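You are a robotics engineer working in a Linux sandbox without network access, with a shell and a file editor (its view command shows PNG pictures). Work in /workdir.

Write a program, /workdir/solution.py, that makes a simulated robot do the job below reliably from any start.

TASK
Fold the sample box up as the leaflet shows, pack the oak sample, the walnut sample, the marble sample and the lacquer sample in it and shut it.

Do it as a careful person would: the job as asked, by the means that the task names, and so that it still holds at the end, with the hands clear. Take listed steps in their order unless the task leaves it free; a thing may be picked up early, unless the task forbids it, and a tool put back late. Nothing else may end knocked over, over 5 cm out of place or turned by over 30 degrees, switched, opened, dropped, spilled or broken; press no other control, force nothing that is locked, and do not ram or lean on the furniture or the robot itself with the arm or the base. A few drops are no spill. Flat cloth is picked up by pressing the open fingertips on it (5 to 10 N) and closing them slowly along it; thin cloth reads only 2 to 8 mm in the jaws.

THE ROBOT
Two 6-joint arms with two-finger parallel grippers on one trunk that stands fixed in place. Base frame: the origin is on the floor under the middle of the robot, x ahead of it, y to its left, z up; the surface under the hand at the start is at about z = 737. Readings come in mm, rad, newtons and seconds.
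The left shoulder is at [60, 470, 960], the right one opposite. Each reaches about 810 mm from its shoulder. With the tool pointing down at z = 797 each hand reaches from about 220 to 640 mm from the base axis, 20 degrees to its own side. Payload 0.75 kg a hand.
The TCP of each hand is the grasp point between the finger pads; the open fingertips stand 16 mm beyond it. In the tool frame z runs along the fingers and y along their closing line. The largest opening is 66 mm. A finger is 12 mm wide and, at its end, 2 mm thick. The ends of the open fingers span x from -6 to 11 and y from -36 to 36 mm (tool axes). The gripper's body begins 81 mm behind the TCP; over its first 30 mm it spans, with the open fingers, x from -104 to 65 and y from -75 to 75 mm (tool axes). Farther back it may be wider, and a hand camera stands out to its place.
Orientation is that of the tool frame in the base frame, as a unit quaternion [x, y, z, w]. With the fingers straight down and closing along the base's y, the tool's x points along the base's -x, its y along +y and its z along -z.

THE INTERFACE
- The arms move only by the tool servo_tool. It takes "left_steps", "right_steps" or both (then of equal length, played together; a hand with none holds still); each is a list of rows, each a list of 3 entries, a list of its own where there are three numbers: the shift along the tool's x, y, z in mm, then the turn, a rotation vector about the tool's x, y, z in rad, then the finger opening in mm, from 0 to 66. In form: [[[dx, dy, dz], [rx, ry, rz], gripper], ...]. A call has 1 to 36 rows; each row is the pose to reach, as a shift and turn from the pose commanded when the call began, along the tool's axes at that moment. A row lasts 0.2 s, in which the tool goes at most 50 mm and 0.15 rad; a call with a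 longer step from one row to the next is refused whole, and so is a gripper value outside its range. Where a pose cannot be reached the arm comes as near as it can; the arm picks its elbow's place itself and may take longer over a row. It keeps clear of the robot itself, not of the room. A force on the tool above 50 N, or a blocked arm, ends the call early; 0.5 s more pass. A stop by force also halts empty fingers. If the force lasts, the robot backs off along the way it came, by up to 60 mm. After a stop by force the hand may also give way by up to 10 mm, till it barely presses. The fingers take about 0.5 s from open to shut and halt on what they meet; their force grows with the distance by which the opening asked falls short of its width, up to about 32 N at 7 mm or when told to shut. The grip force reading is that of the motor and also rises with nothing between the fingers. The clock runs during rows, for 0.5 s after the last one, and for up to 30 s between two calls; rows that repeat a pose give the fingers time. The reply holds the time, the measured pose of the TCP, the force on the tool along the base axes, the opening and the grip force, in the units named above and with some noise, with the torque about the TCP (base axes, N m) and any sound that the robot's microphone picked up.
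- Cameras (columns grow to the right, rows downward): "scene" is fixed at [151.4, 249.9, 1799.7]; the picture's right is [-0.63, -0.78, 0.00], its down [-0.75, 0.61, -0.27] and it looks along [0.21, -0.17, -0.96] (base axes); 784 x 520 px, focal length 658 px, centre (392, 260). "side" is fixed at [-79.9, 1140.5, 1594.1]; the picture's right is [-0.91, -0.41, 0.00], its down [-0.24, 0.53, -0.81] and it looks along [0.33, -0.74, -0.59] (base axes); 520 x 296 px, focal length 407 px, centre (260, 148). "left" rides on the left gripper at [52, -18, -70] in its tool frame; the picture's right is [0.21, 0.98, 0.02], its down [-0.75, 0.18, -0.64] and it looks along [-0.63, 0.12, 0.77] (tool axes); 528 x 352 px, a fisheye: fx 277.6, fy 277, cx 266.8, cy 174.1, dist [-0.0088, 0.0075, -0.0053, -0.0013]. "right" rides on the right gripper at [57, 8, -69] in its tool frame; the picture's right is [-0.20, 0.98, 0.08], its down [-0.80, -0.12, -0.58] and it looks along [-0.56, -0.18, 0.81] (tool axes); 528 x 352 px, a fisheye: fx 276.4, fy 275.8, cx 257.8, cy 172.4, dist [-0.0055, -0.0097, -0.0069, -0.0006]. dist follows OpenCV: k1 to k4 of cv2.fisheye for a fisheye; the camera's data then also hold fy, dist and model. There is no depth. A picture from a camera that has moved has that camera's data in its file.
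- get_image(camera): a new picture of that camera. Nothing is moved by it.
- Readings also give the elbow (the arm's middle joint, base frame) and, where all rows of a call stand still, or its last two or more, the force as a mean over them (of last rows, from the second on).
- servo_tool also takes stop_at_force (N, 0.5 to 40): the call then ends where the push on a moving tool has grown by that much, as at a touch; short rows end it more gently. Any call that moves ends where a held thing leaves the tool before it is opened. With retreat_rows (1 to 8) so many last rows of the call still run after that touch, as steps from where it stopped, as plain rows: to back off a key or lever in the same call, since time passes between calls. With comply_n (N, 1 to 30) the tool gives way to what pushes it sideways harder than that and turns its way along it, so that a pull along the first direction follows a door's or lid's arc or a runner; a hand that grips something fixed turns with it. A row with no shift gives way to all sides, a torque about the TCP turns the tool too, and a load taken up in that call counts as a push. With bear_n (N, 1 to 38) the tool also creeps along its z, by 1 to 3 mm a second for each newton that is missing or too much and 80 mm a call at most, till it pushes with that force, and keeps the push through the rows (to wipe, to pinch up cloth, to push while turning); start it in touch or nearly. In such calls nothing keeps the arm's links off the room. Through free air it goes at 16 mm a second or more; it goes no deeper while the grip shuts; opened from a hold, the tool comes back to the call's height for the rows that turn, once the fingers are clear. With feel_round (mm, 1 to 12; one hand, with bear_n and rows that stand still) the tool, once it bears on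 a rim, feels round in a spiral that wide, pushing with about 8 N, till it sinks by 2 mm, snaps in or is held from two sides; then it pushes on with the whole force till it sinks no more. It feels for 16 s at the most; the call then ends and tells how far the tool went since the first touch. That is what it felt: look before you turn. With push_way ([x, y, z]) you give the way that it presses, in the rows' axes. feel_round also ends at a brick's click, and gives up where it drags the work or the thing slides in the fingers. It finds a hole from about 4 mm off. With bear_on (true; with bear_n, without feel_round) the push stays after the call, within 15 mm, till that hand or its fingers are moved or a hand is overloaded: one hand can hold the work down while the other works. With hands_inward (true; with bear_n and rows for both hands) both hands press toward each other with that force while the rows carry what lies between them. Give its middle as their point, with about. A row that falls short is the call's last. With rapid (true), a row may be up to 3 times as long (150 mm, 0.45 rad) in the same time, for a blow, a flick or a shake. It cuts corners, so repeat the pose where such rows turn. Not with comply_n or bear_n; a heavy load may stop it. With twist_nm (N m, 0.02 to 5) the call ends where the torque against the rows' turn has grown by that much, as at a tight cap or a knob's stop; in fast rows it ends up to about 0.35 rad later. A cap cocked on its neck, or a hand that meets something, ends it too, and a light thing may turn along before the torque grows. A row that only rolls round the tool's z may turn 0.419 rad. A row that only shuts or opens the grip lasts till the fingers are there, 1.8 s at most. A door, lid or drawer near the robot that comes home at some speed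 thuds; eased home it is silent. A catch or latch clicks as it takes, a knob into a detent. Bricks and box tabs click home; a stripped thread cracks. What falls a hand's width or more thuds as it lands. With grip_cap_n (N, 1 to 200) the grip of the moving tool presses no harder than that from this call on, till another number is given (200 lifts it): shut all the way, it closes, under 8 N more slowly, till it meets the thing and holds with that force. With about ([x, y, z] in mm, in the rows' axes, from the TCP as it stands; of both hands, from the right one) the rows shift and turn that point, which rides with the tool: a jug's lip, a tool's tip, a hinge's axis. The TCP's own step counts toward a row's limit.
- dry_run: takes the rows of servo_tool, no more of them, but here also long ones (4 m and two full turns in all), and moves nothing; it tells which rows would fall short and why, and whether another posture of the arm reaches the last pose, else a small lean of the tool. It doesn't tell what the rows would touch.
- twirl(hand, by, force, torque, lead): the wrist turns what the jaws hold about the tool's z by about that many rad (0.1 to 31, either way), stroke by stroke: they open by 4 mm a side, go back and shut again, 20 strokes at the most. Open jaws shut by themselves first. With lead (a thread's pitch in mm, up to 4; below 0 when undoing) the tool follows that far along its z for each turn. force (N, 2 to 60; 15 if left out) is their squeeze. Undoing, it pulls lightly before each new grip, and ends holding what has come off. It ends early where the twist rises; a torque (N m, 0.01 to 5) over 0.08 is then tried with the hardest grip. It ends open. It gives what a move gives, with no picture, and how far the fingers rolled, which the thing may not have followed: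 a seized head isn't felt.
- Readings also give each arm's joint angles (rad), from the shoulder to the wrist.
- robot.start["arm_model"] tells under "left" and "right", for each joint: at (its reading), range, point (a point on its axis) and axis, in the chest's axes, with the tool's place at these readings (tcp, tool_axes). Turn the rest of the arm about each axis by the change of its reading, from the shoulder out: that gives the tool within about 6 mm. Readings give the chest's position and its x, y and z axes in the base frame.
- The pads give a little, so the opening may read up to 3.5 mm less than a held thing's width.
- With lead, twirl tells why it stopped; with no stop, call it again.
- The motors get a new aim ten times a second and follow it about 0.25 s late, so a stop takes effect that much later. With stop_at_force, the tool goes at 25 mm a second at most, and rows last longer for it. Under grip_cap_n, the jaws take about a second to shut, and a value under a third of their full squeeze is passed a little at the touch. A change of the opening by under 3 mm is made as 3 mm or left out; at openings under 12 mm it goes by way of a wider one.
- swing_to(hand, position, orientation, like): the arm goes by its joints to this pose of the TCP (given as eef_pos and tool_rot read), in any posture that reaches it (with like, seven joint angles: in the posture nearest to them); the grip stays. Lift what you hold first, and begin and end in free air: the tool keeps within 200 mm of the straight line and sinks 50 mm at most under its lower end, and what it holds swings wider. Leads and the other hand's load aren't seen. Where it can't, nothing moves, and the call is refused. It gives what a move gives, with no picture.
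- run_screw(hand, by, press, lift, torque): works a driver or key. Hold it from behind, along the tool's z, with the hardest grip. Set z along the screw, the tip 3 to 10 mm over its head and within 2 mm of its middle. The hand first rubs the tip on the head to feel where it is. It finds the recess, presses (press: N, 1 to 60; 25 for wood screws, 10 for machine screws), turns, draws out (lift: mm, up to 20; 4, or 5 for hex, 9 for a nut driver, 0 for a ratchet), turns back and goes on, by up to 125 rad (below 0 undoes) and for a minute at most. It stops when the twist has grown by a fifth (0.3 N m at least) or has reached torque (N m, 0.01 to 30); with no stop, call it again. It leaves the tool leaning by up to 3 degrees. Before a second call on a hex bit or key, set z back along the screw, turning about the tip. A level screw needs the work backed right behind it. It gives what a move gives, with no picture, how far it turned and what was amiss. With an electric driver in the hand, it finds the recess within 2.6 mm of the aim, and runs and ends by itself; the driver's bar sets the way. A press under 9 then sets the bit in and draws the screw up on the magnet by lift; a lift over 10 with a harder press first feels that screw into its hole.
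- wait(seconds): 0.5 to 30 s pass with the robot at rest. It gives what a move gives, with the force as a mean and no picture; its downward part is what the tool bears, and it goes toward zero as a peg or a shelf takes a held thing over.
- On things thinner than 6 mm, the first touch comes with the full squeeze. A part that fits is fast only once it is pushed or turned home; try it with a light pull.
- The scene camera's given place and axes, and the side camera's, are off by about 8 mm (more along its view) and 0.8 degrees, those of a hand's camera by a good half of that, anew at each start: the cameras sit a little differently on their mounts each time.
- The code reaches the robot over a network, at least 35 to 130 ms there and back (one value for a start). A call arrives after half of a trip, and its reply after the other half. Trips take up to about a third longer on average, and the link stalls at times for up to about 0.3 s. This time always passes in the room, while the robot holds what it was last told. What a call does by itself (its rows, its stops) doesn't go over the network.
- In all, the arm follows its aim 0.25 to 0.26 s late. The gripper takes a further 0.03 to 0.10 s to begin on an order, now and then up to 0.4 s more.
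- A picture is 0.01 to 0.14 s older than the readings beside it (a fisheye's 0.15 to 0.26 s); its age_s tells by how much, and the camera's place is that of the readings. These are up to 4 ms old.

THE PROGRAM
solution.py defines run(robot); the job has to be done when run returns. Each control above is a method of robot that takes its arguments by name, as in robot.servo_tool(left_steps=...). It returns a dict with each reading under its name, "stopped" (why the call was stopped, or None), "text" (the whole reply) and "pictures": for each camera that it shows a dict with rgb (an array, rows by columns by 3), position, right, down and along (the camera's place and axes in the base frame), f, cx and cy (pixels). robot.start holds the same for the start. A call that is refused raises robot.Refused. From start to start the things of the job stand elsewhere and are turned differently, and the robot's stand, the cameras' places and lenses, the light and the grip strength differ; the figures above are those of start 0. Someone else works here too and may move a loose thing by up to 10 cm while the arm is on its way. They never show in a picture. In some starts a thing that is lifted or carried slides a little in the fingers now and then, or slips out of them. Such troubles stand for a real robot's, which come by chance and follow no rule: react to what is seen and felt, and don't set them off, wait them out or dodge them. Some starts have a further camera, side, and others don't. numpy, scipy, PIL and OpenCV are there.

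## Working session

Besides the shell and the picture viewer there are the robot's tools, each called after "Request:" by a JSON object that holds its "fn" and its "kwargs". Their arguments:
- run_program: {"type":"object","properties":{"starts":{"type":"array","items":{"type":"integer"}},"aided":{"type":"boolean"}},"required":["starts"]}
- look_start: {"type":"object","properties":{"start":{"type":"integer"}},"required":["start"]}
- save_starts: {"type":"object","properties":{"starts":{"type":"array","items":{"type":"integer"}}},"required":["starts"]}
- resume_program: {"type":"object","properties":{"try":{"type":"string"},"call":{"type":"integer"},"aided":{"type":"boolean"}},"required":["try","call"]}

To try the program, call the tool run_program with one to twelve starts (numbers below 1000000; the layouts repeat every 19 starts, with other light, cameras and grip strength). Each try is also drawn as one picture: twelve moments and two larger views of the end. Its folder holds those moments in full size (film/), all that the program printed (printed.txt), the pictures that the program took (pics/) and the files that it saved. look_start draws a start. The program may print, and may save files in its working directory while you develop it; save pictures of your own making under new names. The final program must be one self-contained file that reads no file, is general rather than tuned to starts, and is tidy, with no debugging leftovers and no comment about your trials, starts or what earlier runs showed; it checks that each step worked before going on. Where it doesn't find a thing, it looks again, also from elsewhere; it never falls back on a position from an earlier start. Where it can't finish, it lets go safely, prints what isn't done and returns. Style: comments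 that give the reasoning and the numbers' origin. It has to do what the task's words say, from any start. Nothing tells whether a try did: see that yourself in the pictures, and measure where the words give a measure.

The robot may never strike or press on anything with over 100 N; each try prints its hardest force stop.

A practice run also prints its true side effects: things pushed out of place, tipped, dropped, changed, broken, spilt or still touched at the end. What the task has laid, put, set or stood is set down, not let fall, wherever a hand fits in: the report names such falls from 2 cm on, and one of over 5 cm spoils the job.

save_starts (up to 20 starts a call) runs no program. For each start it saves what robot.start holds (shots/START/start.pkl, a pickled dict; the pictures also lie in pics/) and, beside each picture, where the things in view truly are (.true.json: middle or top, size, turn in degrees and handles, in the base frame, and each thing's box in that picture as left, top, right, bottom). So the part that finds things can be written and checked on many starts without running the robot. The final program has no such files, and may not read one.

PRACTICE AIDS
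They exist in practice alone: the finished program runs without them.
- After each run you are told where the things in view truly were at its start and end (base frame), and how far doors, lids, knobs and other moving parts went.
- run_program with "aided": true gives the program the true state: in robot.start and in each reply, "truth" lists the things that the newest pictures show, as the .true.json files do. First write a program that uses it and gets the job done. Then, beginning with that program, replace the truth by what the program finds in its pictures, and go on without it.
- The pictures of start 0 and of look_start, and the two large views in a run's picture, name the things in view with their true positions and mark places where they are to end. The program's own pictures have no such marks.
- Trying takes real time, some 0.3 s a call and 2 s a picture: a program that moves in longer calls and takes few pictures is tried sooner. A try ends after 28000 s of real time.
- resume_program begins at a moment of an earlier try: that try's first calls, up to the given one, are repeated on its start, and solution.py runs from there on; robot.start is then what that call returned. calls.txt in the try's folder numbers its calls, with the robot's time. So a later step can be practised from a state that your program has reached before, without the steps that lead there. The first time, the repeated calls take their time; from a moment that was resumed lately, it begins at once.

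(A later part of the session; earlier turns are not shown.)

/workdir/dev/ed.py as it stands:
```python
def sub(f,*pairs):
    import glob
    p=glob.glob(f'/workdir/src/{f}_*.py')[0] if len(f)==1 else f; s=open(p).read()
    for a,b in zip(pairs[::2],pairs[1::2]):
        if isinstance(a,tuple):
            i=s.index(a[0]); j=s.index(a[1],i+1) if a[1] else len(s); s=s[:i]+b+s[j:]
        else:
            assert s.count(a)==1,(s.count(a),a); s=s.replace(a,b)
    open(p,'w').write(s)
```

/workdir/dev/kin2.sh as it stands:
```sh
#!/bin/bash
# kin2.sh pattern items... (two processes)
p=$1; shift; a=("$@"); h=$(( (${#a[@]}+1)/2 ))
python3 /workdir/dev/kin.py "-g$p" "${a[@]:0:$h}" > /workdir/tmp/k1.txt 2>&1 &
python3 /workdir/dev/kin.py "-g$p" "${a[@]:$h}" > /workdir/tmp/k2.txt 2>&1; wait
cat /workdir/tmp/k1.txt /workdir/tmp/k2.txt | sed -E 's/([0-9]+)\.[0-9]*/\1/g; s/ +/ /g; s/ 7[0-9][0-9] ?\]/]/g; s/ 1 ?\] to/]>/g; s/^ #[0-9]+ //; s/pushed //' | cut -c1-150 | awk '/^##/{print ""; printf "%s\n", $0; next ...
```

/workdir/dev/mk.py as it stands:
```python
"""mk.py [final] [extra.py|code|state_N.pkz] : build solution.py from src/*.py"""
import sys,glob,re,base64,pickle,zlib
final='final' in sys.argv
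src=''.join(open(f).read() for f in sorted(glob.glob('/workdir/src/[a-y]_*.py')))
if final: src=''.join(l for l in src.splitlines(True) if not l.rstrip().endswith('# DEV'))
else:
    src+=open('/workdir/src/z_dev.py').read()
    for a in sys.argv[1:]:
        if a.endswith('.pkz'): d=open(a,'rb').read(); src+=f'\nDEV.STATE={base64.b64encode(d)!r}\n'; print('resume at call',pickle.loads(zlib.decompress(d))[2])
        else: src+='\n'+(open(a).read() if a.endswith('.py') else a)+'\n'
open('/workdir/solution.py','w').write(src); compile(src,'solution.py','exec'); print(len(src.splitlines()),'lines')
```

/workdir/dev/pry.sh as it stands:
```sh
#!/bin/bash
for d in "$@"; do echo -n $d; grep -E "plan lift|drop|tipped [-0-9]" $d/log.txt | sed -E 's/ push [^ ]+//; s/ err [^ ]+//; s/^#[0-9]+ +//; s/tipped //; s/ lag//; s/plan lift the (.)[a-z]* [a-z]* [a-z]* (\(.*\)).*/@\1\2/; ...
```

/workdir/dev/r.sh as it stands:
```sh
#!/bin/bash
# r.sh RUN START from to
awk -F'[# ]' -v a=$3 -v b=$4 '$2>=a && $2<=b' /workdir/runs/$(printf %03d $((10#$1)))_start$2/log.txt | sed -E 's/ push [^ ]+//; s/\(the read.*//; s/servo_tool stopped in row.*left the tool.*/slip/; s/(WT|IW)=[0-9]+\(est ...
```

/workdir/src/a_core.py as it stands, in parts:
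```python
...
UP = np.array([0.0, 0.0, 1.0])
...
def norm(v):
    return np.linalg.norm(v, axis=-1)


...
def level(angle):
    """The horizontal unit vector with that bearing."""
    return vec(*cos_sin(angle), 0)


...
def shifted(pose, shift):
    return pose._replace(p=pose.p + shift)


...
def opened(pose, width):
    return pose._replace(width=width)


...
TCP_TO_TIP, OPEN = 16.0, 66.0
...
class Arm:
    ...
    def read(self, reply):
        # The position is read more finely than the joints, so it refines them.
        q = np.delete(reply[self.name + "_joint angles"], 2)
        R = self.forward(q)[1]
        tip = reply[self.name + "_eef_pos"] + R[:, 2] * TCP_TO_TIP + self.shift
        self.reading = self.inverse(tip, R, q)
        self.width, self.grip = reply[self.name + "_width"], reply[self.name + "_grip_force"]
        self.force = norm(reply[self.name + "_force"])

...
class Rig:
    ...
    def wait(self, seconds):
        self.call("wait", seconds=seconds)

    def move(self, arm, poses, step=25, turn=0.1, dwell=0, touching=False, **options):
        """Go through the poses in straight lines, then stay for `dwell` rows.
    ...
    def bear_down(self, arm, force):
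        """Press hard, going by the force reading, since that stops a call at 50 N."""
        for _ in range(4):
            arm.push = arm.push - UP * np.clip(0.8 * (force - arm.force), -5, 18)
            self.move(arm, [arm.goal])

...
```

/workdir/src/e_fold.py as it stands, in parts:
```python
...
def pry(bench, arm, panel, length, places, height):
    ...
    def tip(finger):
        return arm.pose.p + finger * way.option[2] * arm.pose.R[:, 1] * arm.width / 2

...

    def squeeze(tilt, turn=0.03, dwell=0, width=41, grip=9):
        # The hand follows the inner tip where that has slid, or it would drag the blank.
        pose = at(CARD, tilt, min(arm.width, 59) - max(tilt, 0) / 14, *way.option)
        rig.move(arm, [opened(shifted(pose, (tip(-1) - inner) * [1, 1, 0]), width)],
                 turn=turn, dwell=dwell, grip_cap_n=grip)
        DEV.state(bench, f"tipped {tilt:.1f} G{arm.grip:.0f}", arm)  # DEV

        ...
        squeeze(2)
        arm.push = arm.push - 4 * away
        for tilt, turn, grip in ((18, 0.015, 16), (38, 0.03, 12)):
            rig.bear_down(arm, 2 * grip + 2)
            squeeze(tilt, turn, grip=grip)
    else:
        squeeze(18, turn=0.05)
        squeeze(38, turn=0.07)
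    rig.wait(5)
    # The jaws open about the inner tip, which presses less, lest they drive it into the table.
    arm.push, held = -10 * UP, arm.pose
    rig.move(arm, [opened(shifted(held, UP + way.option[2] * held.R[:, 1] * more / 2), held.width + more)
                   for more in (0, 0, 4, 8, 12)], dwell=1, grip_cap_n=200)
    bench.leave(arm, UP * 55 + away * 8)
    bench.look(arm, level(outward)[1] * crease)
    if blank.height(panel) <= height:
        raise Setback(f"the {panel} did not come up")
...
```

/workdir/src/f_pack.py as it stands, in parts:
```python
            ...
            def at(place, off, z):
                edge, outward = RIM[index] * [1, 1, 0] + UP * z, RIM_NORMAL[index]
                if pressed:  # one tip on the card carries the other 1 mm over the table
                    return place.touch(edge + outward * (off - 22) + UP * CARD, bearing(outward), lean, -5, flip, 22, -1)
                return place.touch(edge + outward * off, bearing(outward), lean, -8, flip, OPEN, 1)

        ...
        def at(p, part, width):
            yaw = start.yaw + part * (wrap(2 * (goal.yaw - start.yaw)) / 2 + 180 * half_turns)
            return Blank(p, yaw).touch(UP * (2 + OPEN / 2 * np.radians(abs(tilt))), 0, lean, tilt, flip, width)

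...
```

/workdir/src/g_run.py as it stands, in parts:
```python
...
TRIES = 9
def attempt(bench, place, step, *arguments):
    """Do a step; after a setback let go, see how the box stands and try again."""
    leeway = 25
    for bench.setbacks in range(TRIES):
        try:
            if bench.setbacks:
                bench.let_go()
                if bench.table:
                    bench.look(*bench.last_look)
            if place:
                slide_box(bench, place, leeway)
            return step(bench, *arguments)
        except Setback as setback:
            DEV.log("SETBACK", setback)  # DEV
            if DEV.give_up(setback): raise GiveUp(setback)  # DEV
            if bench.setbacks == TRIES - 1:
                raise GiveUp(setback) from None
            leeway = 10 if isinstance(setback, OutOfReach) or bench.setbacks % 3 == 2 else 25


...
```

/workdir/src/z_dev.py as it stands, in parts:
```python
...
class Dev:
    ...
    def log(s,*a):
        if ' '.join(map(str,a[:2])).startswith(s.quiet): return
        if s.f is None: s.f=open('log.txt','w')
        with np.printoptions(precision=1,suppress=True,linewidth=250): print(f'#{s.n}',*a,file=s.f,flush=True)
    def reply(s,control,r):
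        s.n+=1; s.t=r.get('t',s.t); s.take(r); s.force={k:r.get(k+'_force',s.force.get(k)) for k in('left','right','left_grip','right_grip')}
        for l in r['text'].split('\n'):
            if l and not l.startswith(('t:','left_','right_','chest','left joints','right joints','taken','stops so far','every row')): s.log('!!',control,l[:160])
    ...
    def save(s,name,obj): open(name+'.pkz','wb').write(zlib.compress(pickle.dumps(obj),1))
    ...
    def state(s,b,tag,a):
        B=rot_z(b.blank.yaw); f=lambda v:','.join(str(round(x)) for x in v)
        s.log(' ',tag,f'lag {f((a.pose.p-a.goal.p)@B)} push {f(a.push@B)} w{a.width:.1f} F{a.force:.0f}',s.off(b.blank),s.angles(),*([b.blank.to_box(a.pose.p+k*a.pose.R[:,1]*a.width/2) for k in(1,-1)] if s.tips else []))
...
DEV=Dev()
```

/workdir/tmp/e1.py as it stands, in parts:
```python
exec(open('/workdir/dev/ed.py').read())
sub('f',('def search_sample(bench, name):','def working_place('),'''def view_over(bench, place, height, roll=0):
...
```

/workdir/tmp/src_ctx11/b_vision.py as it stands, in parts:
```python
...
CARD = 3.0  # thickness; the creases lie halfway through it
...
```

Request:
{"fn": "run_program", "kwargs": {"starts": [12,5,16,17,0,11], "aided": true}}

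```text
start 12: the program ran to its end; ended at 1828 s after 789 calls; force stops 0; side effects: none; picture: runs/117_start12/film.png
truly, at the start (base frame, mm): sample box middle [275.0, 244.0, 739.0], turned 43.0 degrees; oak sample middle [517.0, 18.0, 746.0], turned -51.0 degrees; sample box inside top [274.0, 245.0, 740.0], turned 43.0 degrees; walnut sample middle [426.0, 23.0, 746.0], turned -90.0 degrees; marble sample middle [566.0, 128.0, 746.0], turned -27.0 degrees; lacquer sample middle [546.0, 226.0, 746.0], turned -101.0 degrees; leaflet middle [486.0, 574.0, 870.0], turned -42.0 degrees; sample box right side middle [360.0, 323.0, 739.0], turned to 0.0 degrees (shut 90.0, open 0.0); sample box right back ear middle [284.0, 403.0, 739.0], turned to 0.0 degrees (shut 90.0, open 0.0); sample box left front ear middle [268.0, 83.0, 739.0], turned to -0.0 degrees (shut 90.0, open 0.0); sample box right front ear middle [437.0, 241.0, 739.0], turned to -0.0 degrees (shut 90.0, open 0.0); sample box inner wall middle [388.0, 123.0, 739.0], turned to 0.0 degrees (shut 90.0, open 0.0); sample box wall top middle [370.0, 143.0, 739.0], turned to -0.0 degrees (shut 90.0, open 0.0); sample box right lid wing middle [202.0, 476.0, 739.0], turned to 0.0 degrees (shut 90.0, open 0.0); sample box back wall middle [200.0, 324.0, 739.0], turned to -0.0 degrees (shut 90.0, open 0.0); sample box front wall middle [351.0, 163.0, 739.0], turned to -0.0 degrees (shut 90.0, open 0.0)
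truly, at the end (base frame, mm): sample box middle [427.0, 16.0, 739.0], turned 14.0 degrees; oak sample middle [451.0, 72.0, 749.0], turned 15.0 degrees; sample box inside top [426.0, 18.0, 740.0], turned 14.0 degrees; walnut sample middle [386.0, 57.0, 749.0], turned 13.0 degrees; marble sample middle [470.0, -12.0, 749.0], turned 14.0 degrees; lacquer sample middle [405.0, -25.0, 749.0], turned -166.0 degrees; leaflet middle [486.0, 574.0, 870.0], turned -42.0 degrees; sample box back wall middle [406.0, 102.0, 763.0], turned to 87.4 degrees (shut 90.0, open 0.0); sample box left front ear middle [386.0, -80.0, 763.0], turned to 89.6 degrees (shut 90.0, open 0.0); sample box left back ear middle [344.0, 82.0, 763.0], turned to 89.4 degrees (shut 90.0, open 0.0); sample box right back ear middle [469.0, 113.0, 763.0], turned to 89.4 degrees (shut 90.0, open 0.0); sample box wall top middle [447.0, -65.0, 787.0], turned to 88.5 degrees (shut 90.0, open 0.0); sample box front wall middle [448.0, -68.0, 763.0], turned to 89.4 degrees (shut 90.0, open 0.0); sample box inner wall middle [446.0, -61.0, 764.0], turned to 90.7 degrees (shut 90.0, open 0.0); sample box lid flap middle [445.0, -57.0, 765.0], turned to 86.3 degrees (shut 90.0, open 0.0); sample box left side middle [338.0, -6.0, 763.0], turned to 89.3 degrees (shut 90.0, open 0.0)
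truly, parts that move: sample box right side turns from 90 (shut) to 0 (open) degrees: 0 at the start, 0 to 134 on the way, 89.5 at the end; sample box right back ear turns from 90 (shut) to 0 (open) degrees: 0 at the start, -1.2 to 158.1 on the way, 89.4 at the end; sample box left front ear turns from 90 (shut) to 0 (open) degrees: -0 at the start, -2 to 149.4 on the way, 89.6 at the end; sample box right front ear turns from 90 (shut) to 0 (open) degrees: -0 at the start, -2.8 to 154.4 on the way, 89.6 at the end; sample box inner wall turns from 90 (shut) to 0 (open) degrees: 0 at the start, -0.3 to 125.3 on the way, 90.7 at the end; sample box wall top turns from 90 (shut) to 0 (open) degrees: -0 at the start, -0.1 to 93.7 on the way, 88.5 at the end; sample box right lid wing turns from 90 (shut) to 0 (open) degrees: 0 at the start, 0 to 150.7 on the way, 89.1 at the end; sample box back wall turns from 90 (shut) to 0 (open) degrees: -0 at the start, -3.5 to 90.6 on the way, 87.4 at the end

start 5: the program ran to its end; ended at 2168 s after 978 calls; force stops 0; side effects: none; picture: runs/117_start5/film.png
truly, at the start (base frame, mm): sample box middle [304.0, 249.0, 746.0], turned 48.0 degrees; oak sample middle [579.0, 3.0, 753.0], turned 156.0 degrees; sample box inside top [303.0, 250.0, 748.0], turned 48.0 degrees; walnut sample middle [547.0, -100.0, 753.0], turned -81.0 degrees; marble sample middle [604.0, 117.0, 753.0], turned -145.0 degrees; lacquer sample middle [442.0, -23.0, 753.0], turned 88.0 degrees; sample box left front ear middle [311.0, 88.0, 746.0], turned to -0.0 degrees (shut 90.0, open 0.0); sample box inner wall middle [427.0, 140.0, 746.0], turned to 0.0 degrees (shut 90.0, open 0.0); sample box wall top middle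 [407.0, 157.0, 746.0], turned to -0.0 degrees (shut 90.0, open 0.0); sample box front wall middle [387.0, 176.0, 746.0], turned to -0.0 degrees (shut 90.0, open 0.0); sample box right side middle [381.0, 336.0, 746.0], turned to 0.0 degrees (shut 90.0, open 0.0); sample box right front ear middle [465.0, 261.0, 746.0], turned to -0.0 degrees (shut 90.0, open 0.0); sample box left side middle [227.0, 163.0, 746.0], turned to 0.0 degrees (shut 90.0, open 0.0); sample box back wall middle [221.0, 323.0, 746.0], turned to -0.0 degrees (shut 90.0, open 0.0); sample box right back ear middle [298.0, 409.0, 746.0], turned to 0.0 degrees (shut 90.0, open 0.0); sample box left back ear middle [145.0, 236.0, 746.0], turned to 0.0 degrees (shut 90.0, open 0.0)
truly, at the end (base frame, mm): sample box middle [407.0, -10.0, 746.0], turned 8.0 degrees; oak sample middle [437.0, 37.0, 756.0], turned -171.0 degrees; sample box inside top [407.0, -8.0, 748.0], turned 8.0 degrees; walnut sample middle [370.0, 26.0, 756.0], turned 8.0 degrees; marble sample middle [444.0, -44.0, 756.0], turned -173.0 degrees; lacquer sample middle [381.0, -49.0, 756.0], turned -173.0 degrees; leaflet middle [492.0, 554.0, 877.0], turned -49.0 degrees; sample box left front ear middle [357.0, -101.0, 771.0], turned to 89.6 degrees (shut 90.0, open 0.0); sample box wall top middle [419.0, -92.0, 794.0], turned to 93.1 degrees (shut 90.0, open 0.0); sample box front wall middle [419.0, -96.0, 770.0], turned to 89.4 degrees (shut 90.0, open 0.0); sample box left back ear middle [332.0, 64.0, 770.0], turned to 89.4 degrees (shut 90.0, open 0.0); sample box back wall middle [395.0, 77.0, 770.0], turned to 87.4 degrees (shut 90.0, open 0.0); sample box inner wall middle [418.0, -88.0, 770.0], turned to 86.1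 degrees (shut 90.0, open 0.0); sample box lid flap middle [418.0, -84.0, 774.0], turned to 86.8 degrees (shut 90.0, open 0.0); sample box right back ear middle [460.0, 82.0, 770.0], turned to 89.4 degrees (shut 90.0, open 0.0); sample box right front ear middle [481.0, -84.0, 771.0], turned to 89.6 degrees (shut 90.0, open 0.0)
truly, parts that move: sample box left front ear turns from 90 (shut) to 0 (open) degrees: -0 at the start, -0.7 to 145.1 on the way, 89.6 at the end; sample box inner wall turns from 90 (shut) to 0 (open) degrees: 0 at the start, -0.4 to 109.4 on the way, 86.1 at the end; sample box wall top turns from 90 (shut) to 0 (open) degrees: -0 at the start, -0.4 to 94.2 on the way, 93.1 at the end; sample box front wall turns from 90 (shut) to 0 (open) degrees: -0 at the start, -0.1 to 92.5 on the way, 89.4 at the end; sample box right side turns from 90 (shut) to 0 (open) degrees: 0 at the start, 0 to 133.7 on the way, 89.6 at the end; sample box right front ear turns from 90 (shut) to 0 (open) degrees: -0 at the start, -1.4 to 146.4 on the way, 89.6 at the end; sample box left side turns from 90 (shut) to 0 (open) degrees: 0 at the start, 0 to 134.5 on the way, 89.6 at the end; sample box back wall turns from 90 (shut) to 0 (open) degrees: -0 at the start, -0.1 to 90.6 on the way, 87.4 at the end

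start 16: the program ran to its end; ended at 1709 s after 719 calls; force stops 0; side effects: none; picture: runs/117_start16/film.png
truly, at the start (base frame, mm): sample box middle [477.0, 244.0, 733.0], turned -3.0 degrees; oak sample middle [411.0, -27.0, 740.0], turned -142.0 degrees; sample box inside top [477.0, 246.0, 734.0], turned -3.0 degrees; walnut sample middle [282.0, -92.0, 740.0], turned 72.0 degrees; marble sample middle [298.0, 6.0, 740.0], turned -16.0 degrees; lacquer sample middle [535.0, -5.0, 740.0], turned 61.0 degrees; sample box left side middle [361.0, 249.0, 733.0], turned to 0.0 degrees (shut 90.0, open 0.0); sample box left front ear middle [356.0, 137.0, 733.0], turned to -0.0 degrees (shut 90.0, open 0.0); sample box front wall middle [472.0, 133.0, 733.0], turned to -0.0 degrees (shut 90.0, open 0.0); sample box left back ear middle [366.0, 359.0, 733.0], turned to 0.0 degrees (shut 90.0, open 0.0); sample box wall top middle [471.0, 106.0, 733.0], turned to -0.0 degrees (shut 90.0, open 0.0); sample box inner wall middle [469.0, 79.0, 733.0], turned to 0.0 degrees (shut 90.0, open 0.0); sample box back wall middle [482.0, 355.0, 733.0], turned to -0.0 degrees (shut 90.0, open 0.0); sample box right side middle [592.0, 239.0, 733.0], turned to 0.0 degrees (shut 90.0, open 0.0); sample box right front ear middle [587.0, 126.0, 733.0], turned to -0.0 degrees (shut 90.0, open 0.0); sample box left lid wing middle [381.0, 468.0, 733.0], turned to 0.0 degrees (shut 90.0, open 0.0)
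truly, at the end (base frame, mm): sample box middle [395.0, -24.0, 733.0], turned -1.0 degrees; oak sample middle [429.0, 14.0, 743.0], turned 179.0 degrees; sample box inside top [395.0, -23.0, 734.0], turned -1.0 degrees; walnut sample middle [363.0, 17.0, 743.0], turned 179.0 degrees; marble sample middle [430.0, -63.0, 743.0], turned -3.0 degrees; lacquer sample middle [362.0, -55.0, 743.0], turned -2.0 degrees; sample box wall top middle [393.0, -108.0, 781.0], turned to 89.8 degrees (shut 90.0, open 0.0); sample box left front ear middle [331.0, -106.0, 757.0], turned to 89.6 degrees (shut 90.0, open 0.0); sample box front wall middle [393.0, -111.0, 757.0], turned to 89.4 degrees (shut 90.0, open 0.0); sample box inner wall middle [393.0, -104.0, 757.0], turned to 89.3 degrees (shut 90.0, open 0.0); sample box lid flap middle [394.0, -99.0, 760.0], turned to 86.7 degrees (shut 90.0, open 0.0); sample box right front ear middle [456.0, -109.0, 757.0], turned to 89.6 degrees (shut 90.0, open 0.0); sample box left back ear middle [332.0, 61.0, 757.0], turned to 89.4 degrees (shut 90.0, open 0.0); sample box back wall middle [397.0, 63.0, 757.0], turned to 87.4 degrees (shut 90.0, open 0.0); sample box left side middle [303.0, -22.0, 757.0], turned to 89.3 degrees (shut 90.0, open 0.0); sample box left lid wing middle [309.0, -18.0, 762.0], turned to 92.1 degrees (shut 90.0, open 0.0)
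truly, parts that move: sample box left side turns from 90 (shut) to 0 (open) degrees: 0 at the start, 0 to 135.3 on the way, 89.3 at the end; sample box left front ear turns from 90 (shut) to 0 (open) degrees: -0 at the start, -2 to 143.7 on the way, 89.6 at the end; sample box front wall turns from 90 (shut) to 0 (open) degrees: -0 at the start, -0.1 to 93 on the way, 89.4 at the end; sample box left back ear turns from 90 (shut) to 0 (open) degrees: 0 at the start, -2 to 153.1 on the way, 89.4 at the end; sample box wall top turns from 90 (shut) to 0 (open) degrees: -0 at the start, -0 to 93.8 on the way, 89.8 at the end; sample box inner wall turns from 90 (shut) to 0 (open) degrees: 0 at the start, -0.3 to 122.6 on the way, 89.3 at the end; sample box back wall turns from 90 (shut) to 0 (open) degrees: -0 at the start, -1.1 to 90.6 on the way, 87.4 at the end; sample box right side turns from 90 (shut) to 0 (open) degrees: 0 at the start, 0 to 137.2 on the way, 89.6 at the end

start 17: the program ran to its end; ended at 2101 s after 872 calls; force stops 0; side effects: none; picture: runs/117_start17/film.png
truly, at the start (base frame, mm): sample box middle [377.0, 114.0, 732.0], turned 15.0 degrees; oak sample middle [571.0, -119.0, 740.0], turned 102.0 degrees; sample box inside top [377.0, 116.0, 734.0], turned 15.0 degrees; walnut sample middle [369.0, -152.0, 740.0], turned 68.0 degrees; marble sample middle [468.0, -107.0, 740.0], turned -100.0 degrees; lacquer sample middle [302.0, -263.0, 740.0], turned -154.0 degrees; sample box left side middle [266.0, 84.0, 732.0], turned to 0.0 degrees (shut 90.0, open 0.0); sample box inner wall middle [420.0, -45.0, 732.0], turned to 0.0 degrees (shut 90.0, open 0.0); sample box left front ear middle [295.0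, -24.0, 732.0], turned to -0.0 degrees (shut 90.0, open 0.0); sample box wall top middle [413.0, -19.0, 732.0], turned to -0.0 degrees (shut 90.0, open 0.0); sample box left back ear middle [237.0, 191.0, 732.0], turned to 0.0 degrees (shut 90.0, open 0.0); sample box front wall middle [406.0, 7.0, 732.0], turned to -0.0 degrees (shut 90.0, open 0.0); sample box back wall middle [349.0, 221.0, 732.0], turned to -0.0 degrees (shut 90.0, open 0.0); sample box left lid wing middle [218.0, 299.0, 732.0], turned to 0.0 degrees (shut 90.0, open 0.0); sample box right side middle [489.0, 144.0, 732.0], turned to 0.0 degrees (shut 90.0, open 0.0); sample box right front ear middle [518.0, 36.0, 732.0], turned to -0.0 degrees (shut 90.0, open 0.0)
truly, at the end (base frame, mm): sample box middle [393.0, -34.0, 732.0], turned 0.0 degrees; oak sample middle [428.0, 8.0, 743.0], turned -178.0 degrees; sample box inside top [393.0, -32.0, 734.0], turned 0.0 degrees; walnut sample middle [361.0, 8.0, 743.0], turned -179.0 degrees; marble sample middle [425.0, -67.0, 743.0], turned -179.0 degrees; lacquer sample middle [362.0, -66.0, 743.0], turned -180.0 degrees; sample box wall top middle [394.0, -117.0, 780.0], turned to 90.2 degrees (shut 90.0, open 0.0); sample box left front ear middle [331.0, -117.0, 757.0], turned to 89.6 degrees (shut 90.0, open 0.0); sample box front wall middle [394.0, -120.0, 756.0], turned to 89.4 degrees (shut 90.0, open 0.0); sample box inner wall middle [394.0, -113.0, 757.0], turned to 88.9 degrees (shut 90.0, open 0.0); sample box lid flap middle [394.0, -109.0, 760.0], turned to 86.8 degrees (shut 90.0, open 0.0); sample box right front ear middle [456.0, -116.0, 757.0], turned to 89.6 degrees (shut 90.0, open 0.0); sample box left back ear middle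 [328.0, 49.0, 756.0], turned to 89.4 degrees (shut 90.0, open 0.0); sample box left side middle [302.0, -34.0, 756.0], turned to 89.6 degrees (shut 90.0, open 0.0); sample box left lid wing middle [307.0, -30.0, 761.0], turned to 91.8 degrees (shut 90.0, open 0.0); sample box back wall middle [393.0, 54.0, 756.0], turned to 87.4 degrees (shut 90.0, open 0.0)
truly, parts that move: sample box left side turns from 90 (shut) to 0 (open) degrees: 0 at the start, 0 to 134.7 on the way, 89.6 at the end; sample box inner wall turns from 90 (shut) to 0 (open) degrees: 0 at the start, -0.3 to 117.1 on the way, 88.9 at the end; sample box left front ear turns from 90 (shut) to 0 (open) degrees: -0 at the start, -0.9 to 144 on the way, 89.6 at the end; sample box wall top turns from 90 (shut) to 0 (open) degrees: -0 at the start, -0 to 93.9 on the way, 90.2 at the end; sample box left back ear turns from 90 (shut) to 0 (open) degrees: 0 at the start, -0.9 to 153.1 on the way, 89.4 at the end; sample box front wall turns from 90 (shut) to 0 (open) degrees: -0 at the start, -0.1 to 93.9 on the way, 89.4 at the end; sample box back wall turns from 90 (shut) to 0 (open) degrees: -0 at the start, -0.3 to 90.6 on the way, 87.4 at the end; sample box left lid wing turns from 90 (shut) to 0 (open) degrees: 0 at the start, 0 to 155.3 on the way, 91.8 at the end

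start 0: the program ran to its end; ended at 1639 s after 691 calls; force stops 0; side effects: none; picture: runs/117_start0/film.png
truly, at the start (base frame, mm): sample box middle [489.0, 228.0, 738.0], turned 12.0 degrees; oak sample middle [308.0, -141.0, 746.0], turned -9.0 degrees; sample box inside top [489.0, 229.0, 740.0], turned 12.0 degrees; walnut sample middle [508.0, -53.0, 746.0], turned 55.0 degrees; marble sample middle [348.0, -17.0, 746.0], turned -122.0 degrees; lacquer sample middle [447.0, -187.0, 746.0], turned -153.0 degrees; sample box left front ear middle [400.0, 93.0, 738.0], turned to -0.0 degrees (shut 90.0, open 0.0); sample box left side middle [376.0, 203.0, 738.0], turned to 0.0 degrees (shut 90.0, open 0.0); sample box inner wall middle [523.0, 66.0, 738.0], turned to 0.0 degrees (shut 90.0, open 0.0); sample box wall top middle [518.0, 93.0, 738.0], turned to -0.0 degrees (shut 90.0, open 0.0); sample box front wall middle [512.0, 119.0, 738.0], turned to -0.0 degrees (shut 90.0, open 0.0); sample box left back ear middle [353.0, 311.0, 738.0], turned to 0.0 degrees (shut 90.0, open 0.0); sample box back wall middle [466.0, 336.0, 738.0], turned to -0.0 degrees (shut 90.0, open 0.0)
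truly, at the end (base frame, mm): sample box middle [388.0, -31.0, 738.0], turned 0.0 degrees; oak sample middle [420.0, 8.0, 749.0], turned -1.0 degrees; sample box inside top [388.0, -29.0, 740.0], turned 0.0 degrees; walnut sample middle [355.0, 10.0, 749.0], turned 179.0 degrees; marble sample middle [420.0, -64.0, 749.0], turned -1.0 degrees; lacquer sample middle [355.0, -65.0, 749.0], turned -2.0 degrees; sample box wall top middle [388.0, -114.0, 786.0], turned to 89.1 degrees (shut 90.0, open 0.0); sample box left front ear middle [325.0, -114.0, 763.0], turned to 89.6 degrees (shut 90.0, open 0.0); sample box front wall middle [388.0, -117.0, 763.0], turned to 89.4 degrees (shut 90.0, open 0.0); sample box inner wall middle [388.0, -110.0, 763.0], turned to 90.0 degrees (shut 90.0, open 0.0); sample box lid flap middle [388.0, -106.0, 766.0], turned to 86.8 degrees (shut 90.0, open 0.0); sample box right front ear middle [450.0, -114.0, 763.0], turned to 89.6 degrees (shut 90.0, open 0.0); sample box left back ear middle [323.0, 53.0, 763.0], turned to 89.4 degrees (shut 90.0, open 0.0); sample box back wall middle [388.0, 57.0, 763.0], turned to 87.4 degrees (shut 90.0, open 0.0); sample box left side middle [296.0, -31.0, 763.0], turned to 89.6 degrees (shut 90.0, open 0.0); sample box left lid wing middle [301.0, -27.0, 768.0], turned to 91.7 degrees (shut 90.0, open 0.0)
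truly, parts that move: sample box left front ear turns from 90 (shut) to 0 (open) degrees: -0 at the start, -3.5 to 143.4 on the way, 89.6 at the end; sample box left side turns from 90 (shut) to 0 (open) degrees: 0 at the start, -0.3 to 136.2 on the way, 89.6 at the end; sample box inner wall turns from 90 (shut) to 0 (open) degrees: 0 at the start, -0.4 to 124.5 on the way, 90 at the end; sample box wall top turns from 90 (shut) to 0 (open) degrees: -0 at the start, -0 to 93.9 on the way, 89.1 at the end; sample box front wall turns from 90 (shut) to 0 (open) degrees: -0 at the start, -0.7 to 90.6 on the way, 89.4 at the end; sample box left back ear turns from 90 (shut) to 0 (open) degrees: 0 at the start, -3.5 to 154 on the way, 89.4 at the end; sample box back wall turns from 90 (shut) to 0 (open) degrees: -0 at the start, -1.6 to 90.6 on the way, 87.4 at the end; sample box left lid wing turns from 90 (shut) to 0 (open) degrees: 0 at the start, -0.1 to 156.6 on the way, 91.7 at the end

start 11: the program ran to its end; ended at 1682 s after 711 calls; force stops 0; side effects: none; picture: runs/117_start11/film.png
truly, at the start (base frame, mm): sample box middle [403.0, 100.0, 733.0], turned 20.0 degrees; oak sample middle [577.0, -249.0, 740.0], turned 61.0 degrees; sample box inside top [402.0, 101.0, 735.0], turned 20.0 degrees; walnut sample middle [507.0, -172.0, 740.0], turned -176.0 degrees; marble sample middle [467.0, -295.0, 740.0], turned 35.0 degrees; lacquer sample middle [331.0, -172.0, 740.0], turned -84.0 degrees; sample box left side middle [294.0, 61.0, 733.0], turned to 0.0 degrees (shut 90.0, open 0.0); sample box left front ear middle [332.0, -45.0, 733.0], turned to -0.0 degrees (shut 90.0, open 0.0); sample box front wall middle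 [440.0, -4.0, 733.0], turned to -0.0 degrees (shut 90.0, open 0.0); sample box wall top middle [449.0, -30.0, 733.0], turned to -0.0 degrees (shut 90.0, open 0.0); sample box left back ear middle [257.0, 165.0, 733.0], turned to 0.0 degrees (shut 90.0, open 0.0); sample box back wall middle [366.0, 204.0, 733.0], turned to -0.0 degrees (shut 90.0, open 0.0); sample box inner wall middle [458.0, -56.0, 733.0], turned to -0.0 degrees (shut 90.0, open 0.0); sample box right side middle [512.0, 139.0, 733.0], turned to 0.0 degrees (shut 90.0, open 0.0); sample box right front ear middle [549.0, 33.0, 733.0], turned to -0.0 degrees (shut 90.0, open 0.0); sample box right back ear middle [474.0, 242.0, 733.0], turned to 0.0 degrees (shut 90.0, open 0.0)
truly, at the end (base frame, mm): sample box middle [400.0, -31.0, 733.0], turned 1.0 degrees; oak sample middle [434.0, 11.0, 743.0], turned -178.0 degrees; sample box inside top [400.0, -29.0, 735.0], turned 1.0 degrees; walnut sample middle [369.0, 8.0, 743.0], turned -179.0 degrees; marble sample middle [434.0, -69.0, 743.0], turned -179.0 degrees; lacquer sample middle [368.0, -66.0, 743.0], turned 0.0 degrees; sample box left front ear middle [339.0, -115.0, 757.0], turned to 89.6 degrees (shut 90.0, open 0.0); sample box wall top middle [401.0, -115.0, 781.0], turned to 88.7 degrees (shut 90.0, open 0.0); sample box front wall middle [401.0, -118.0, 757.0], turned to 89.4 degrees (shut 90.0, open 0.0); sample box inner wall middle [401.0, -111.0, 758.0], turned to 90.5 degrees (shut 90.0, open 0.0); sample box lid flap middle [401.0, -106.0, 761.0], turned to 86.8 degrees (shut 90.0, open 0.0); sample box right front ear middle [464.0, -114.0, 757.0], turned to 89.6 degrees (shut 90.0, open 0.0); sample box left back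 ear middle [334.0, 51.0, 757.0], turned to 89.4 degrees (shut 90.0, open 0.0); sample box back wall middle [399.0, 57.0, 757.0], turned to 87.4 degrees (shut 90.0, open 0.0); sample box left side middle [308.0, -32.0, 757.0], turned to 89.6 degrees (shut 90.0, open 0.0); sample box left lid wing middle [314.0, -28.0, 762.0], turned to 92.0 degrees (shut 90.0, open 0.0)
truly, parts that move: sample box left side turns from 90 (shut) to 0 (open) degrees: 0 at the start, 0 to 135.1 on the way, 89.6 at the end; sample box left front ear turns from 90 (shut) to 0 (open) degrees: -0 at the start, -1.6 to 143.3 on the way, 89.6 at the end; sample box front wall turns from 90 (shut) to 0 (open) degrees: -0 at the start, -0.1 to 91 on the way, 89.4 at the end; sample box wall top turns from 90 (shut) to 0 (open) degrees: -0 at the start, -0 to 93.9 on the way, 88.7 at the end; sample box left back ear turns from 90 (shut) to 0 (open) degrees: 0 at the start, -1.6 to 155.1 on the way, 89.4 at the end; sample box back wall turns from 90 (shut) to 0 (open) degrees: -0 at the start, -1.7 to 90.6 on the way, 87.4 at the end; sample box inner wall turns from 90 (shut) to 0 (open) degrees: -0 at the start, -0.2 to 124.2 on the way, 90.5 at the end; sample box right side turns from 90 (shut) to 0 (open) degrees: 0 at the start, 0 to 134 on the way, 89.6 at the end
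```

```bash
cd /workdir && python3 dev/sum.py 117; grep -h -A1 "by haul" runs/117*/log.txt | cut -c1-100
```

```text
## 117_start0 last step 18 pushes 3 maxerr 7 
  [1]#81 the walnut sample has moved LS135 RS134 RBE154 LBE153 RFE146 LFE143 pWT56 rWT78 rWT93 RW153 LW156 FL112 bFL101 fL93
## 117_start11 last step 18 pushes 4 maxerr 7 LS135 RS134 RBE158 LBE155 RFE145 LFE143 pWT52 rWT79 rWT94 RW151 LW156 FL111 bFL102 fL93
## 117_start12 last step 18 pushes 6 maxerr 5 LS135 RS133 RBE158 LBE154 RFE154 LFE143 
  [9]#492 no hand reaches to fold the front wall pWT57 rWT79 rWT93 RW150 LW154 FL111 bFL101 fL93
## 117_start16 last step 18 pushes 3 maxerr 5 LS135 
  [3]#273 the right side did not come up RS136 RBE154 LBE153 RFE145 LFE144 pWT58 rWT81 rWT91 RW155 LW156 FL112 bFL104 fL93
## 117_start17 last step 18 pushes 7 maxerr 5 
  [2]#213 the left side did not come up LS134 
  [3]#307 the right side did not come up RS134 [4]tight-30 
  [4]#375 the right arm finds no free way RBE157 LBE153 RFE145 LFE144 rWT78 rWT71 rWT66 rWT64 
  [9]#595 the front wall's tabs did not click home rWT88 rWT94 RW152 LW154 FL111 bFL105 fL93
## 117_start5 last step 18 pushes 9 maxerr 4 
  [2]#255 the left side did not come up 
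  [2]#301 the left side did not come up 
  [2]#363 the left side did not come up LS134 RS132 RBE157 LBE156 RFE146 LFE145 
  [9]#629 the inner wall did not come up 
  [9]#662 the inner wall did not come up pWT71 rWT92 RW151 LW156 FL112 bFL104 fL93
#339   pushed by haul lag 0,-1,-1 push 0,0,0 w1.8 F11 err 16,111,-1,1 LS=83
#345   look 0.98 [390. -35.] 1 err 5,1,-1,0 LS=81
--
#340   pushed by haul lag 0,1,0 push 0,0,0 w1.9 F11 err 18,105,1,3 
#346   look 0.98 [391. -32.] 1 err -4,5,1,1 
--
#383   pushed by haul lag 0,3,0 push 0,0,0 w1.9 F13 err -29,58,-2,-16 
#389   look 0.93 [425.  25.] 16 err -2,-3,-3,-1 
--
#503   pushed by haul lag 1,-3,2 push 0,0,0 w1.9 F3 err 2,13,-4,2 
#509   look 0.94 [427.  18.] 16 err -2,-5,-3,-1 
--
#377   pushed by haul lag 2,-1,-1 push 0,0,0 w1.9 F18 err 6,112,-1,0 
#383   look 0.97 [393. -36.] 0 err -1,-2,-1,0 
--
#283   pushed by haul lag 0,0,0 push 0,0,0 w2.1 F10 err 43,-13,0,1 
#289   look 1.00 [404.  76.] 0 err 0,-3,0,-1 
--
#390   pushed by haul lag 0,-1,0 push 0,0,0 w2.1 F18 err -30,5,0,2 
#396   look 0.99 [404.  74.] 0 err 0,-3,0,-1 
--
#439   pushed by haul lag 0,-1,0 push 0,0,0 w2.1 F21 err 11,111,0,-1 LS=80
#445   look 0.96 [392. -38.] 0 err -1,-3,0,-1 
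--
#605   pushed by haul lag 1,-1,0 push 0,0,0 w2.1 F16 err 3,39,-1,2 LS=84
#611   look 0.94 [393. -39.] 0 err -2,-2,-1,-1 FW=53(est 46) WT=43(est 37) IW=68(est 72) LS=81
--
#424   pushed by haul lag 0,0,0 push 0,0,0 w1.8 F9 err 26,-4,0,1 
#430   look 0.96 [405.  67.] 4 err -3,3,0,0 
--
#519   pushed by haul lag 1,-2,1 push 0,0,0 w1.8 F15 err 6,88,0,-2 tilt1 
#525   look 0.97 [401. -14.] 8 err -1,3,0,0 
--
#672   pushed by haul lag 0,-1,0 push 0,0,0 w1.8 F14 err 10,47,0,2 tilt1 LS=78
#678   look 0.98 [400. -12.] 8 err -2,2,0,0 
```

```bash
cd /workdir; dev/r.sh 117 17 352 392 | cut -c1-150; dev/r.sh 117 17 540 596 | cut -c1-120 | grep -v slip; dev/pry.sh runs/117_start5 | cut -c1-330
```

```text
#353 look 0.99 [376. 78.] 2 err -1,-3,0,0 
#361 over lag -2,2,2 w60.9 F10 err 1,-5,0,-2 RS=134
#369 look 0.99 [374. 80.] 3 err -1,-3,0,0 RS=80
#369 ===== 4 fold the right back ear t=774
#369 goal [404. 76. 730.7] 0
#373 !! dry_run right hand would fall short: row 1, 2 (row 1: the arm would meet the other arm; short by 13.0 mm and 0.0 rad; another posture of the a
#375 tight travel right [-31, -49, -142, -30, -37]
#375 SETBACK the right arm finds no free way
#386 look 1.00 [375. 80.] 3 err 0,-2,0,0 
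#386 goal [404. 76. 730.8] 0
#386 plan draw the box along left ('right side', 40, 10, 1) 13 13
#390 pushed by haul lag 0,-1,0 w2.1 F18 err -30,5,0,2 

#540 look 0.98 [402. -19.] 1 err -3,-3,-1,-1 
#544 up lag 2,-1,1 w61.3 F12 err -5,-6,-1,-2 FW=88 WT=18 IW=20 RFE=90 LFE=90
#547 curl lag 1,-3,0 w61.5 F12 err -5,-6,-1,-2 FW=94 WT=24 IW=25 RFE=107 LFE=108
#550 curl lag 1,1,2 w62.2 F12 err -5,-6,-1,-2 WT=43 IW=28 RFE=109
#551 curl lag 1,3,4 w55.2 F10 err -5,-6,-1,-2 
#553 curl lag 1,4,11 w48.3 F10 err -5,-6,-1,-2 WT=48 IW=33 LFE=110
#557 curl lag 2,6,13 w41.4 F29 err -6,-5,-1,-2 WT=55 IW=39 RS=85 LS=85
#559 curl lag 2,9,18 w33.2 F34 err -7,-4,-1,-2 FW=91 WT=52 IW=50
#561 curl lag -3,-2,-7 w20.8 F10 err -7,2,-4,-1 tilt3 FW=89 WT=78 IW=88 RS=88 LS=88 RFE=90 LFE=90
#563 curl lag -1,0,-2 w13.2 F13 err -9,1,-2,-1 tilt5 WT=71 IW=104 BW=3
#564 pinch lag -1,0,-2 w8.4 F3 err -9,-2,-9,-1 tilt2 IW=108 BW=0
#571 thumb (20, 34, 1) lag 0,0,2 w0.0 F8 err -11,-3,-1,-1 tilt7 BW=2
#575 thumb lag 1,1,2 w0.0 F36 err -11,-3,-1,-1 tilt7 WT=75 IW=105
#576 rock 14 L27 lag 0,0,-6 w14.3 F15 err -11,0,-1,0 tilt3 FW=90 WT=78 IW=102
#577 thumb lag 1,12,-19 w0.0 F27 err -10,-1,-1,0 tilt3 
#578 rock 18 L27 lag -2,2,-6 w16.8 F17 err -9,-1,-1,0 tilt3 WT=71 IW=110
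#579 thumb lag 1,13,-20 w0.0 F27 err -8,-2,-1,0 tilt3 
#580 rock 18 L26 lag -3,3,-6 w16.6 F17 err -8,-2,-1,0 tilt3 WT=66 IW=114
#581 thumb lag 1,13,-21 w0.0 F25 err -7,-2,-1,0 tilt3 
#582 rock 22 L27 lag -3,4,-6 w19.1 F17 err -7,-2,-1,0 tilt3 WT=64
#583 thumb lag 1,14,-21 w0.0 F26 err -6,-2,-1,0 tilt3 IW=116
#584 rock 18 L28 lag -4,4,-7 w16.6 F18 err -5,-2,-1,0 tilt3 
#585 thumb lag 1,14,-22 w0.0 F25 err -5,-3,-1,-1 tilt3 
#595 look 0.88 [395. 4.] 3 err -1,4,-1,-1 FW=54(est 43) WT=43(est 37) IW=68(est 72) BW=0 RS=81 LS=82 RFE=85 LFE=85
#595 SETBACK the front wall's tabs did not click home

runs/117_start5
l(0, 0, -1)|drop 2.4 0,2,-1 w65.2 F25 |-1.2 G10 0,3,-1 w54.2 F21 |-3.2 G3 -2,3,-1 w52.2 F12 |-2.2 G1 1,4,-1 w51.6 F5 |-2 G0 4,5,1 w41.0 F5 |18 G0 1,1,0 w39.6 F25 |38 G0 2,0,1 w38.5 F30 |
l(0, 0, -1)|drop 2.8 0,2,-1 w65.3 F26 |-1.5 G9 -1,2,-1 w57.4 F24 |-3.5 G0 -2,2,0 w54.6 F13 |-2.5 G0 4,5,0 w57.6 F9 |-2.3 G0 5,4,1 w42.6 F8 |2 G0 1,1,-1 w41.9 F24 |18 G0 4,1,-1 w40.1 F39 |38 G0 7,0,1 w39.4 F36 |
l(0, 0, -1)|drop 2.4 0,2,-1 w65.5 F23 |-1.3 G8 -1,1,-1 w57.2 F22 |-3.3 G0 -2,2,0 w54.6 F11 |-2.3 G0 1,1,-1 w54.4 F23 |-2.1 G8 0,2,-1 w54 F23 |18 G9 3,-1,-1 w52.7 F24 LS=22|38 G0 4,2,-3 w38.9 F25 LS=5|
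l(-30, 0, -1)|drop 2.6 0,3,-1 w65.5 F25 |-1.4 G8 -1,2,-1 w56.5 F24 |-3.4 G0 -1,2,0 w54.2 F12 |-2.4 G0 0,2,-1 w54.1 F23 |-2.2 G9 0,2,-1 w53.8 F22 |2 G8 0,2,-1 w53.6 F22 LS=9|18 G16 4,0,-1 w52.4 F35 LS=26|38 G12 7,0,0 w47.5 F34 LS=46|
r(60, 5, 1)|drop 3.4 -4,3,-1 w66 F16 |-2.1 G10 0,2,0 w63.8 F18 |-1.2 G9 0,2,-1 w63.8 F19 |-4.1 G0 1,2,0 w62.5 F29 |-3.1 G0 -2,2,0 w63.4 F19 |-2.9 G6 1,2,0 w59.9 F23 |18 G6 -5,3,-1 w58.3 F20 RS=25|38 G6 -2,2,0 w54.1 F16 RS=50|
i(0, -5, 1)|drop 2.8 -5,-1,-1 w65.6 F25 |-1.5 G9 -3,-1,-1 w57.1 F25 |-3.5 G0 -4,-3,0 w54.2 F13 |-2.5 G0 -6,2,1 w57.4 F10 |-2.3 G0 -6,2,1 w42.4 F9 |18 G0 -2,1,-1 w40.9 F24 |38 G0 -1,2,0 w39.8 F28 |
i(0, -15, 1)|drop 2.2 -3,-1,-2 w65.2 F24 |-1 G9 -3,-3,-2 w57.8 F23 |-3 G3 -3,-3,-1 w56.0 F12 |-2 G1 -6,2,-1 w55.2 F9 |-1.8 G1 -6,2,-1 w40.6 F4 |2 G0 -2,-1,-2 w39.6 F22 |18 G0 -2,1,-2 w37.9 F37 |38 G0 0,5,-1 w37.3 F33 LFE=90|
i(0, -5, -1)|drop 7.9 -3,0,0 w65 F27 |-1.7 G9 -2,-1,0 w57.2 F27 |-3.7 G5 -2,-2,0 w55.9 F11 |-2.7 G4 -1,1,0 w55.7 F25 |-2.5 G10 -2,0,0 w55.6 F28 |18 G6 0,2,0 w54.6 F25 WT=12 IW=12|38 G6 0,3,1 w52.9 F28 WT=23 IW=24|
```

```bash
cd /workdir && cat > dev/pry4.py <<'E'
import sys,glob,re,collections
C=collections.Counter()
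for d in sorted(glob.glob('/workdir/runs/*')):
    if int(d.split('/')[-1][:3])<int(sys.argv[1]): continue
    try: T=open(d+'/log.txt').read()
    except OSError: continue
    for part in T.split('plan lift the ')[1:]:
        part=re.split(r'held fold|=====|goal',part)[0]; F=[int(x) for x in re.findall(r'tipped -[\d.]+ G.* F(\d+)',part)]
        if len(F)<4: continue
        C[part[:5],'firm' if re.search(r'tipped 2.0',part) else 'light','lowF' if min(F[-2:])<14 else 'okF','FAIL' if 'come up' in part else 'ok']+=1
for k in sorted(C): print(*k,C[k],end=' | ')
E
python3 dev/pry4.py 102
```

```text
inner firm lowF FAIL 1 | inner light lowF FAIL 1 | inner light lowF ok 4 | inner light okF ok 17 | left  firm lowF FAIL 1 | left  firm lowF ok 2 | left  firm okF ok 3 | left  light lowF FAIL 3 | left  light lowF ok 6 | left  light okF FAIL 7 | left  light okF ok 13 | right firm lowF FAIL 1 | right firm okF FAIL 3 | right firm okF ok 5 | right light lowF FAIL 1 | right light okF FAIL 12 | right light okF ok 18 | 
```

```bash
cd /workdir && python3 - <<'E'
exec(open('/workdir/dev/ed.py').read())
sub('e',('''    def squeeze(tilt, turn=0.03''','''    rig.wait(5)'''),'''    def jaws(tilt, width=41):
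        # The hand follows the inner tip where that has slid, or it would drag the blank.
        pose = at(CARD, tilt, min(arm.width, 59) - max(tilt, 0) / 14, *way.option)
        return opened(shifted(pose, (tip(-1) - inner) * [1, 1, 0]), width)

    def squeeze(pose, turn=0.03, dwell=0, grip=9):
        rig.move(arm, [pose], turn=turn, dwell=dwell, grip_cap_n=grip)
        DEV.state(bench, f"tipped {np.degrees(np.arcsin(way.option[2] * pose.R[2, 1])):.1f} G{DEV.force[arm.name + '_grip']:.0f}", arm)  # DEV

    # The jaws shut with the outer tip just off the table, which may end short of it.
    # Then that tip goes right down, to have all of the edge's height to hold on to.
    tilt = -np.degrees(((drop if drop < 4.5 else CARD) - 1) / OPEN)
    rig.move(arm, [at(CARD, tilt, OPEN, *way.option)], turn=0.03)
    inner, outer, away = tip(-1), tip(1), level(outward + blank.yaw)
    squeeze(jaws(tilt), dwell=5)
    if (outer - tip(1)) @ away < 2:  # it still sticks to the table
        squeeze(jaws(tilt + 0.9), dwell=3)
    lowest, low, shut = jaws(tilt - 2, arm.width - 1), jaws(tilt - 1, arm.width - 1), jaws(tilt - 0.8)
    squeeze(lowest, dwell=1)
    # An arm that draws in as it tips loses 6 N of its push to the friction in its joints.
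    arm.push = -(21 + 6 * ((inner - arm.shoulder) @ away > 0)) * UP - 4 * away
    squeeze(low, dwell=1)
    squeeze(shut, dwell=4)
    if bench.setbacks % 2:
        squeeze(jaws(2))
        arm.push = arm.push - 4 * away
        for tilt, turn, grip in ((18, 0.015, 16), (38, 0.03, 12)):
            rig.bear_down(arm, 2 * grip + 2)
            squeeze(jaws(tilt), turn, grip=grip)
    else:
        squeeze(jaws(18), turn=0.05)
        squeeze(jaws(38), turn=0.07)
''')
sub('a','''self.width, self.grip = reply[self.name + "_width"], reply[self.name + "_grip_force"]
        self.force = norm(reply[self.name + "_force"])''','''self.width, self.force = reply[self.name + "_width"], norm(reply[self.name + "_force"])''')
sub('g','''    for bench.setbacks in range(TRIES):
        try:
            if bench.setbacks:''','''    for count in range(TRIES):
        bench.setbacks = count
        try:
            if count:''','if bench.setbacks == TRIES - 1:','if count == TRIES - 1:','bench.setbacks % 3 == 2','count % 3 == 2')
E
grep -n "\.grip\b" src/*.py | grep -v "grip\.poses"; python3 dev/mk.py "DEV.patience=14"; dev/kin2.sh "FAIL" 0 12 | tr '\n' ' '; python3 -c "
from PIL import Image
im=Image.open('runs/117_start11/film.png'); print(im.size); im.crop((0,600,1280,1000)).save('tmp/end.png')"
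```

```text
2631 lines
Traceback (most recent call last): |  File "/workdir/dev/kin.py", line 30, in <module> |  go(b,a) |  ~~^^^^^ |  File "/workdir/dev/kin.py", line 17, in go |  try: place and slide_box(b,place,25); step(b,*args) |  ~~~~^^^^^^^^^ |  File "/workdir/src/e_fold.py", line 113, in fold_side |  pry(bench, arm, side, 48, (0, 30, -30, 60, -60), 16) |  ~~~^^^^^^^^^^^^^^^^^^^^^^^^^^^^^^^^^^^^^^^^^^^^^^^^^ |  File "/workdir/src/e_fold.py", line 80, in pry |  squeeze(jaws(tilt), dwell=5) |  ~~~~~~~^^^^^^^^^^^^^^^^^^^^^ |  File "/workdir/src/e_fold.py", line 73, in squeeze |  DEV.state(bench, f"tipped {np.degrees(np.arcsin(way.option[2] * pose.R[2, 1])):.1f} G{DEV.force[arm.name + '_grip']:.0f}", arm) # DEV |  ~~~~~~~~~^^^^^^^^^^^^^^^^^^^^ | KeyError: 'left_grip' | Traceback (most recent call last): |  File "/workdir/dev/kin.py", line 30, in <module> |  go(b,a) |  ~~^^^^^ |  File "/workdir/dev/kin.py", line 17, in go |  try: place and slide_box(b,place,25); step(b,*args) |  ~~~~^^^^^^^^^ |  File "/workdir/src/e_fold.py", line 113, in fold_side |  pry(bench, arm, side, 48, (0, 30, -30, 60, -60), 16) |  ~~~^^^^^^^^^^^^^^^^^^^^^^^^^^^^^^^^^^^^^^^^^^^^^^^^^ |  File "/workdir/src/e_fold.py", line 80, in pry |  squeeze(jaws(tilt), dwell=5) |  ~~~~~~~^^^^^^^^^^^^^^^^^^^^^ |  File "/workdir/src/e_fold.py", line 73, in squeeze |  DEV.state(bench, f"tipped {np.degrees(np.arcsin(way.option[2] * pose.R[2, 1])):.1f} G{DEV.force[arm.name + '_grip']:.0f}", arm) # DEV |  ~~~~~~~~~^^^^^^^^^^^^^^^^^^^^ | KeyError: 'left_grip' |  (1280, 1000)
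```

View /workdir/tmp/end.png

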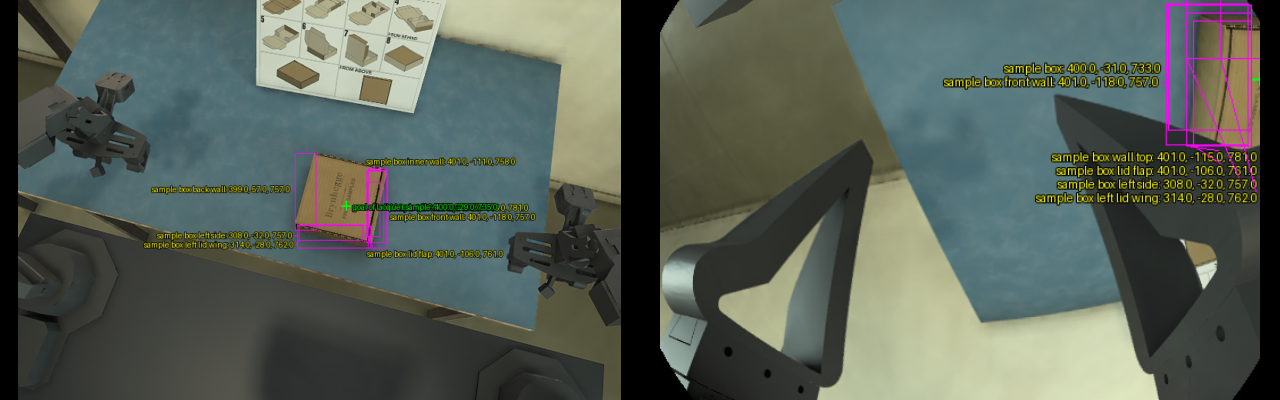

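```bash
cd /workdir && sed -i "s/DEV.force\[arm.name + '_grip'\]/DEV.force.get(arm.name + '_grip', 0)/" src/e_fold.py && python3 dev/mk.py "DEV.patience=14"; dev/kin2.sh "FAIL" 0 12 | tr '\n' ' '; cp -r src tmp/src_ctx14
```

```text
2631 lines
 ## 0 ok t=1273 n=424 cpu=19  ## 12 ok t=1314 n=462 cpu=17  
```

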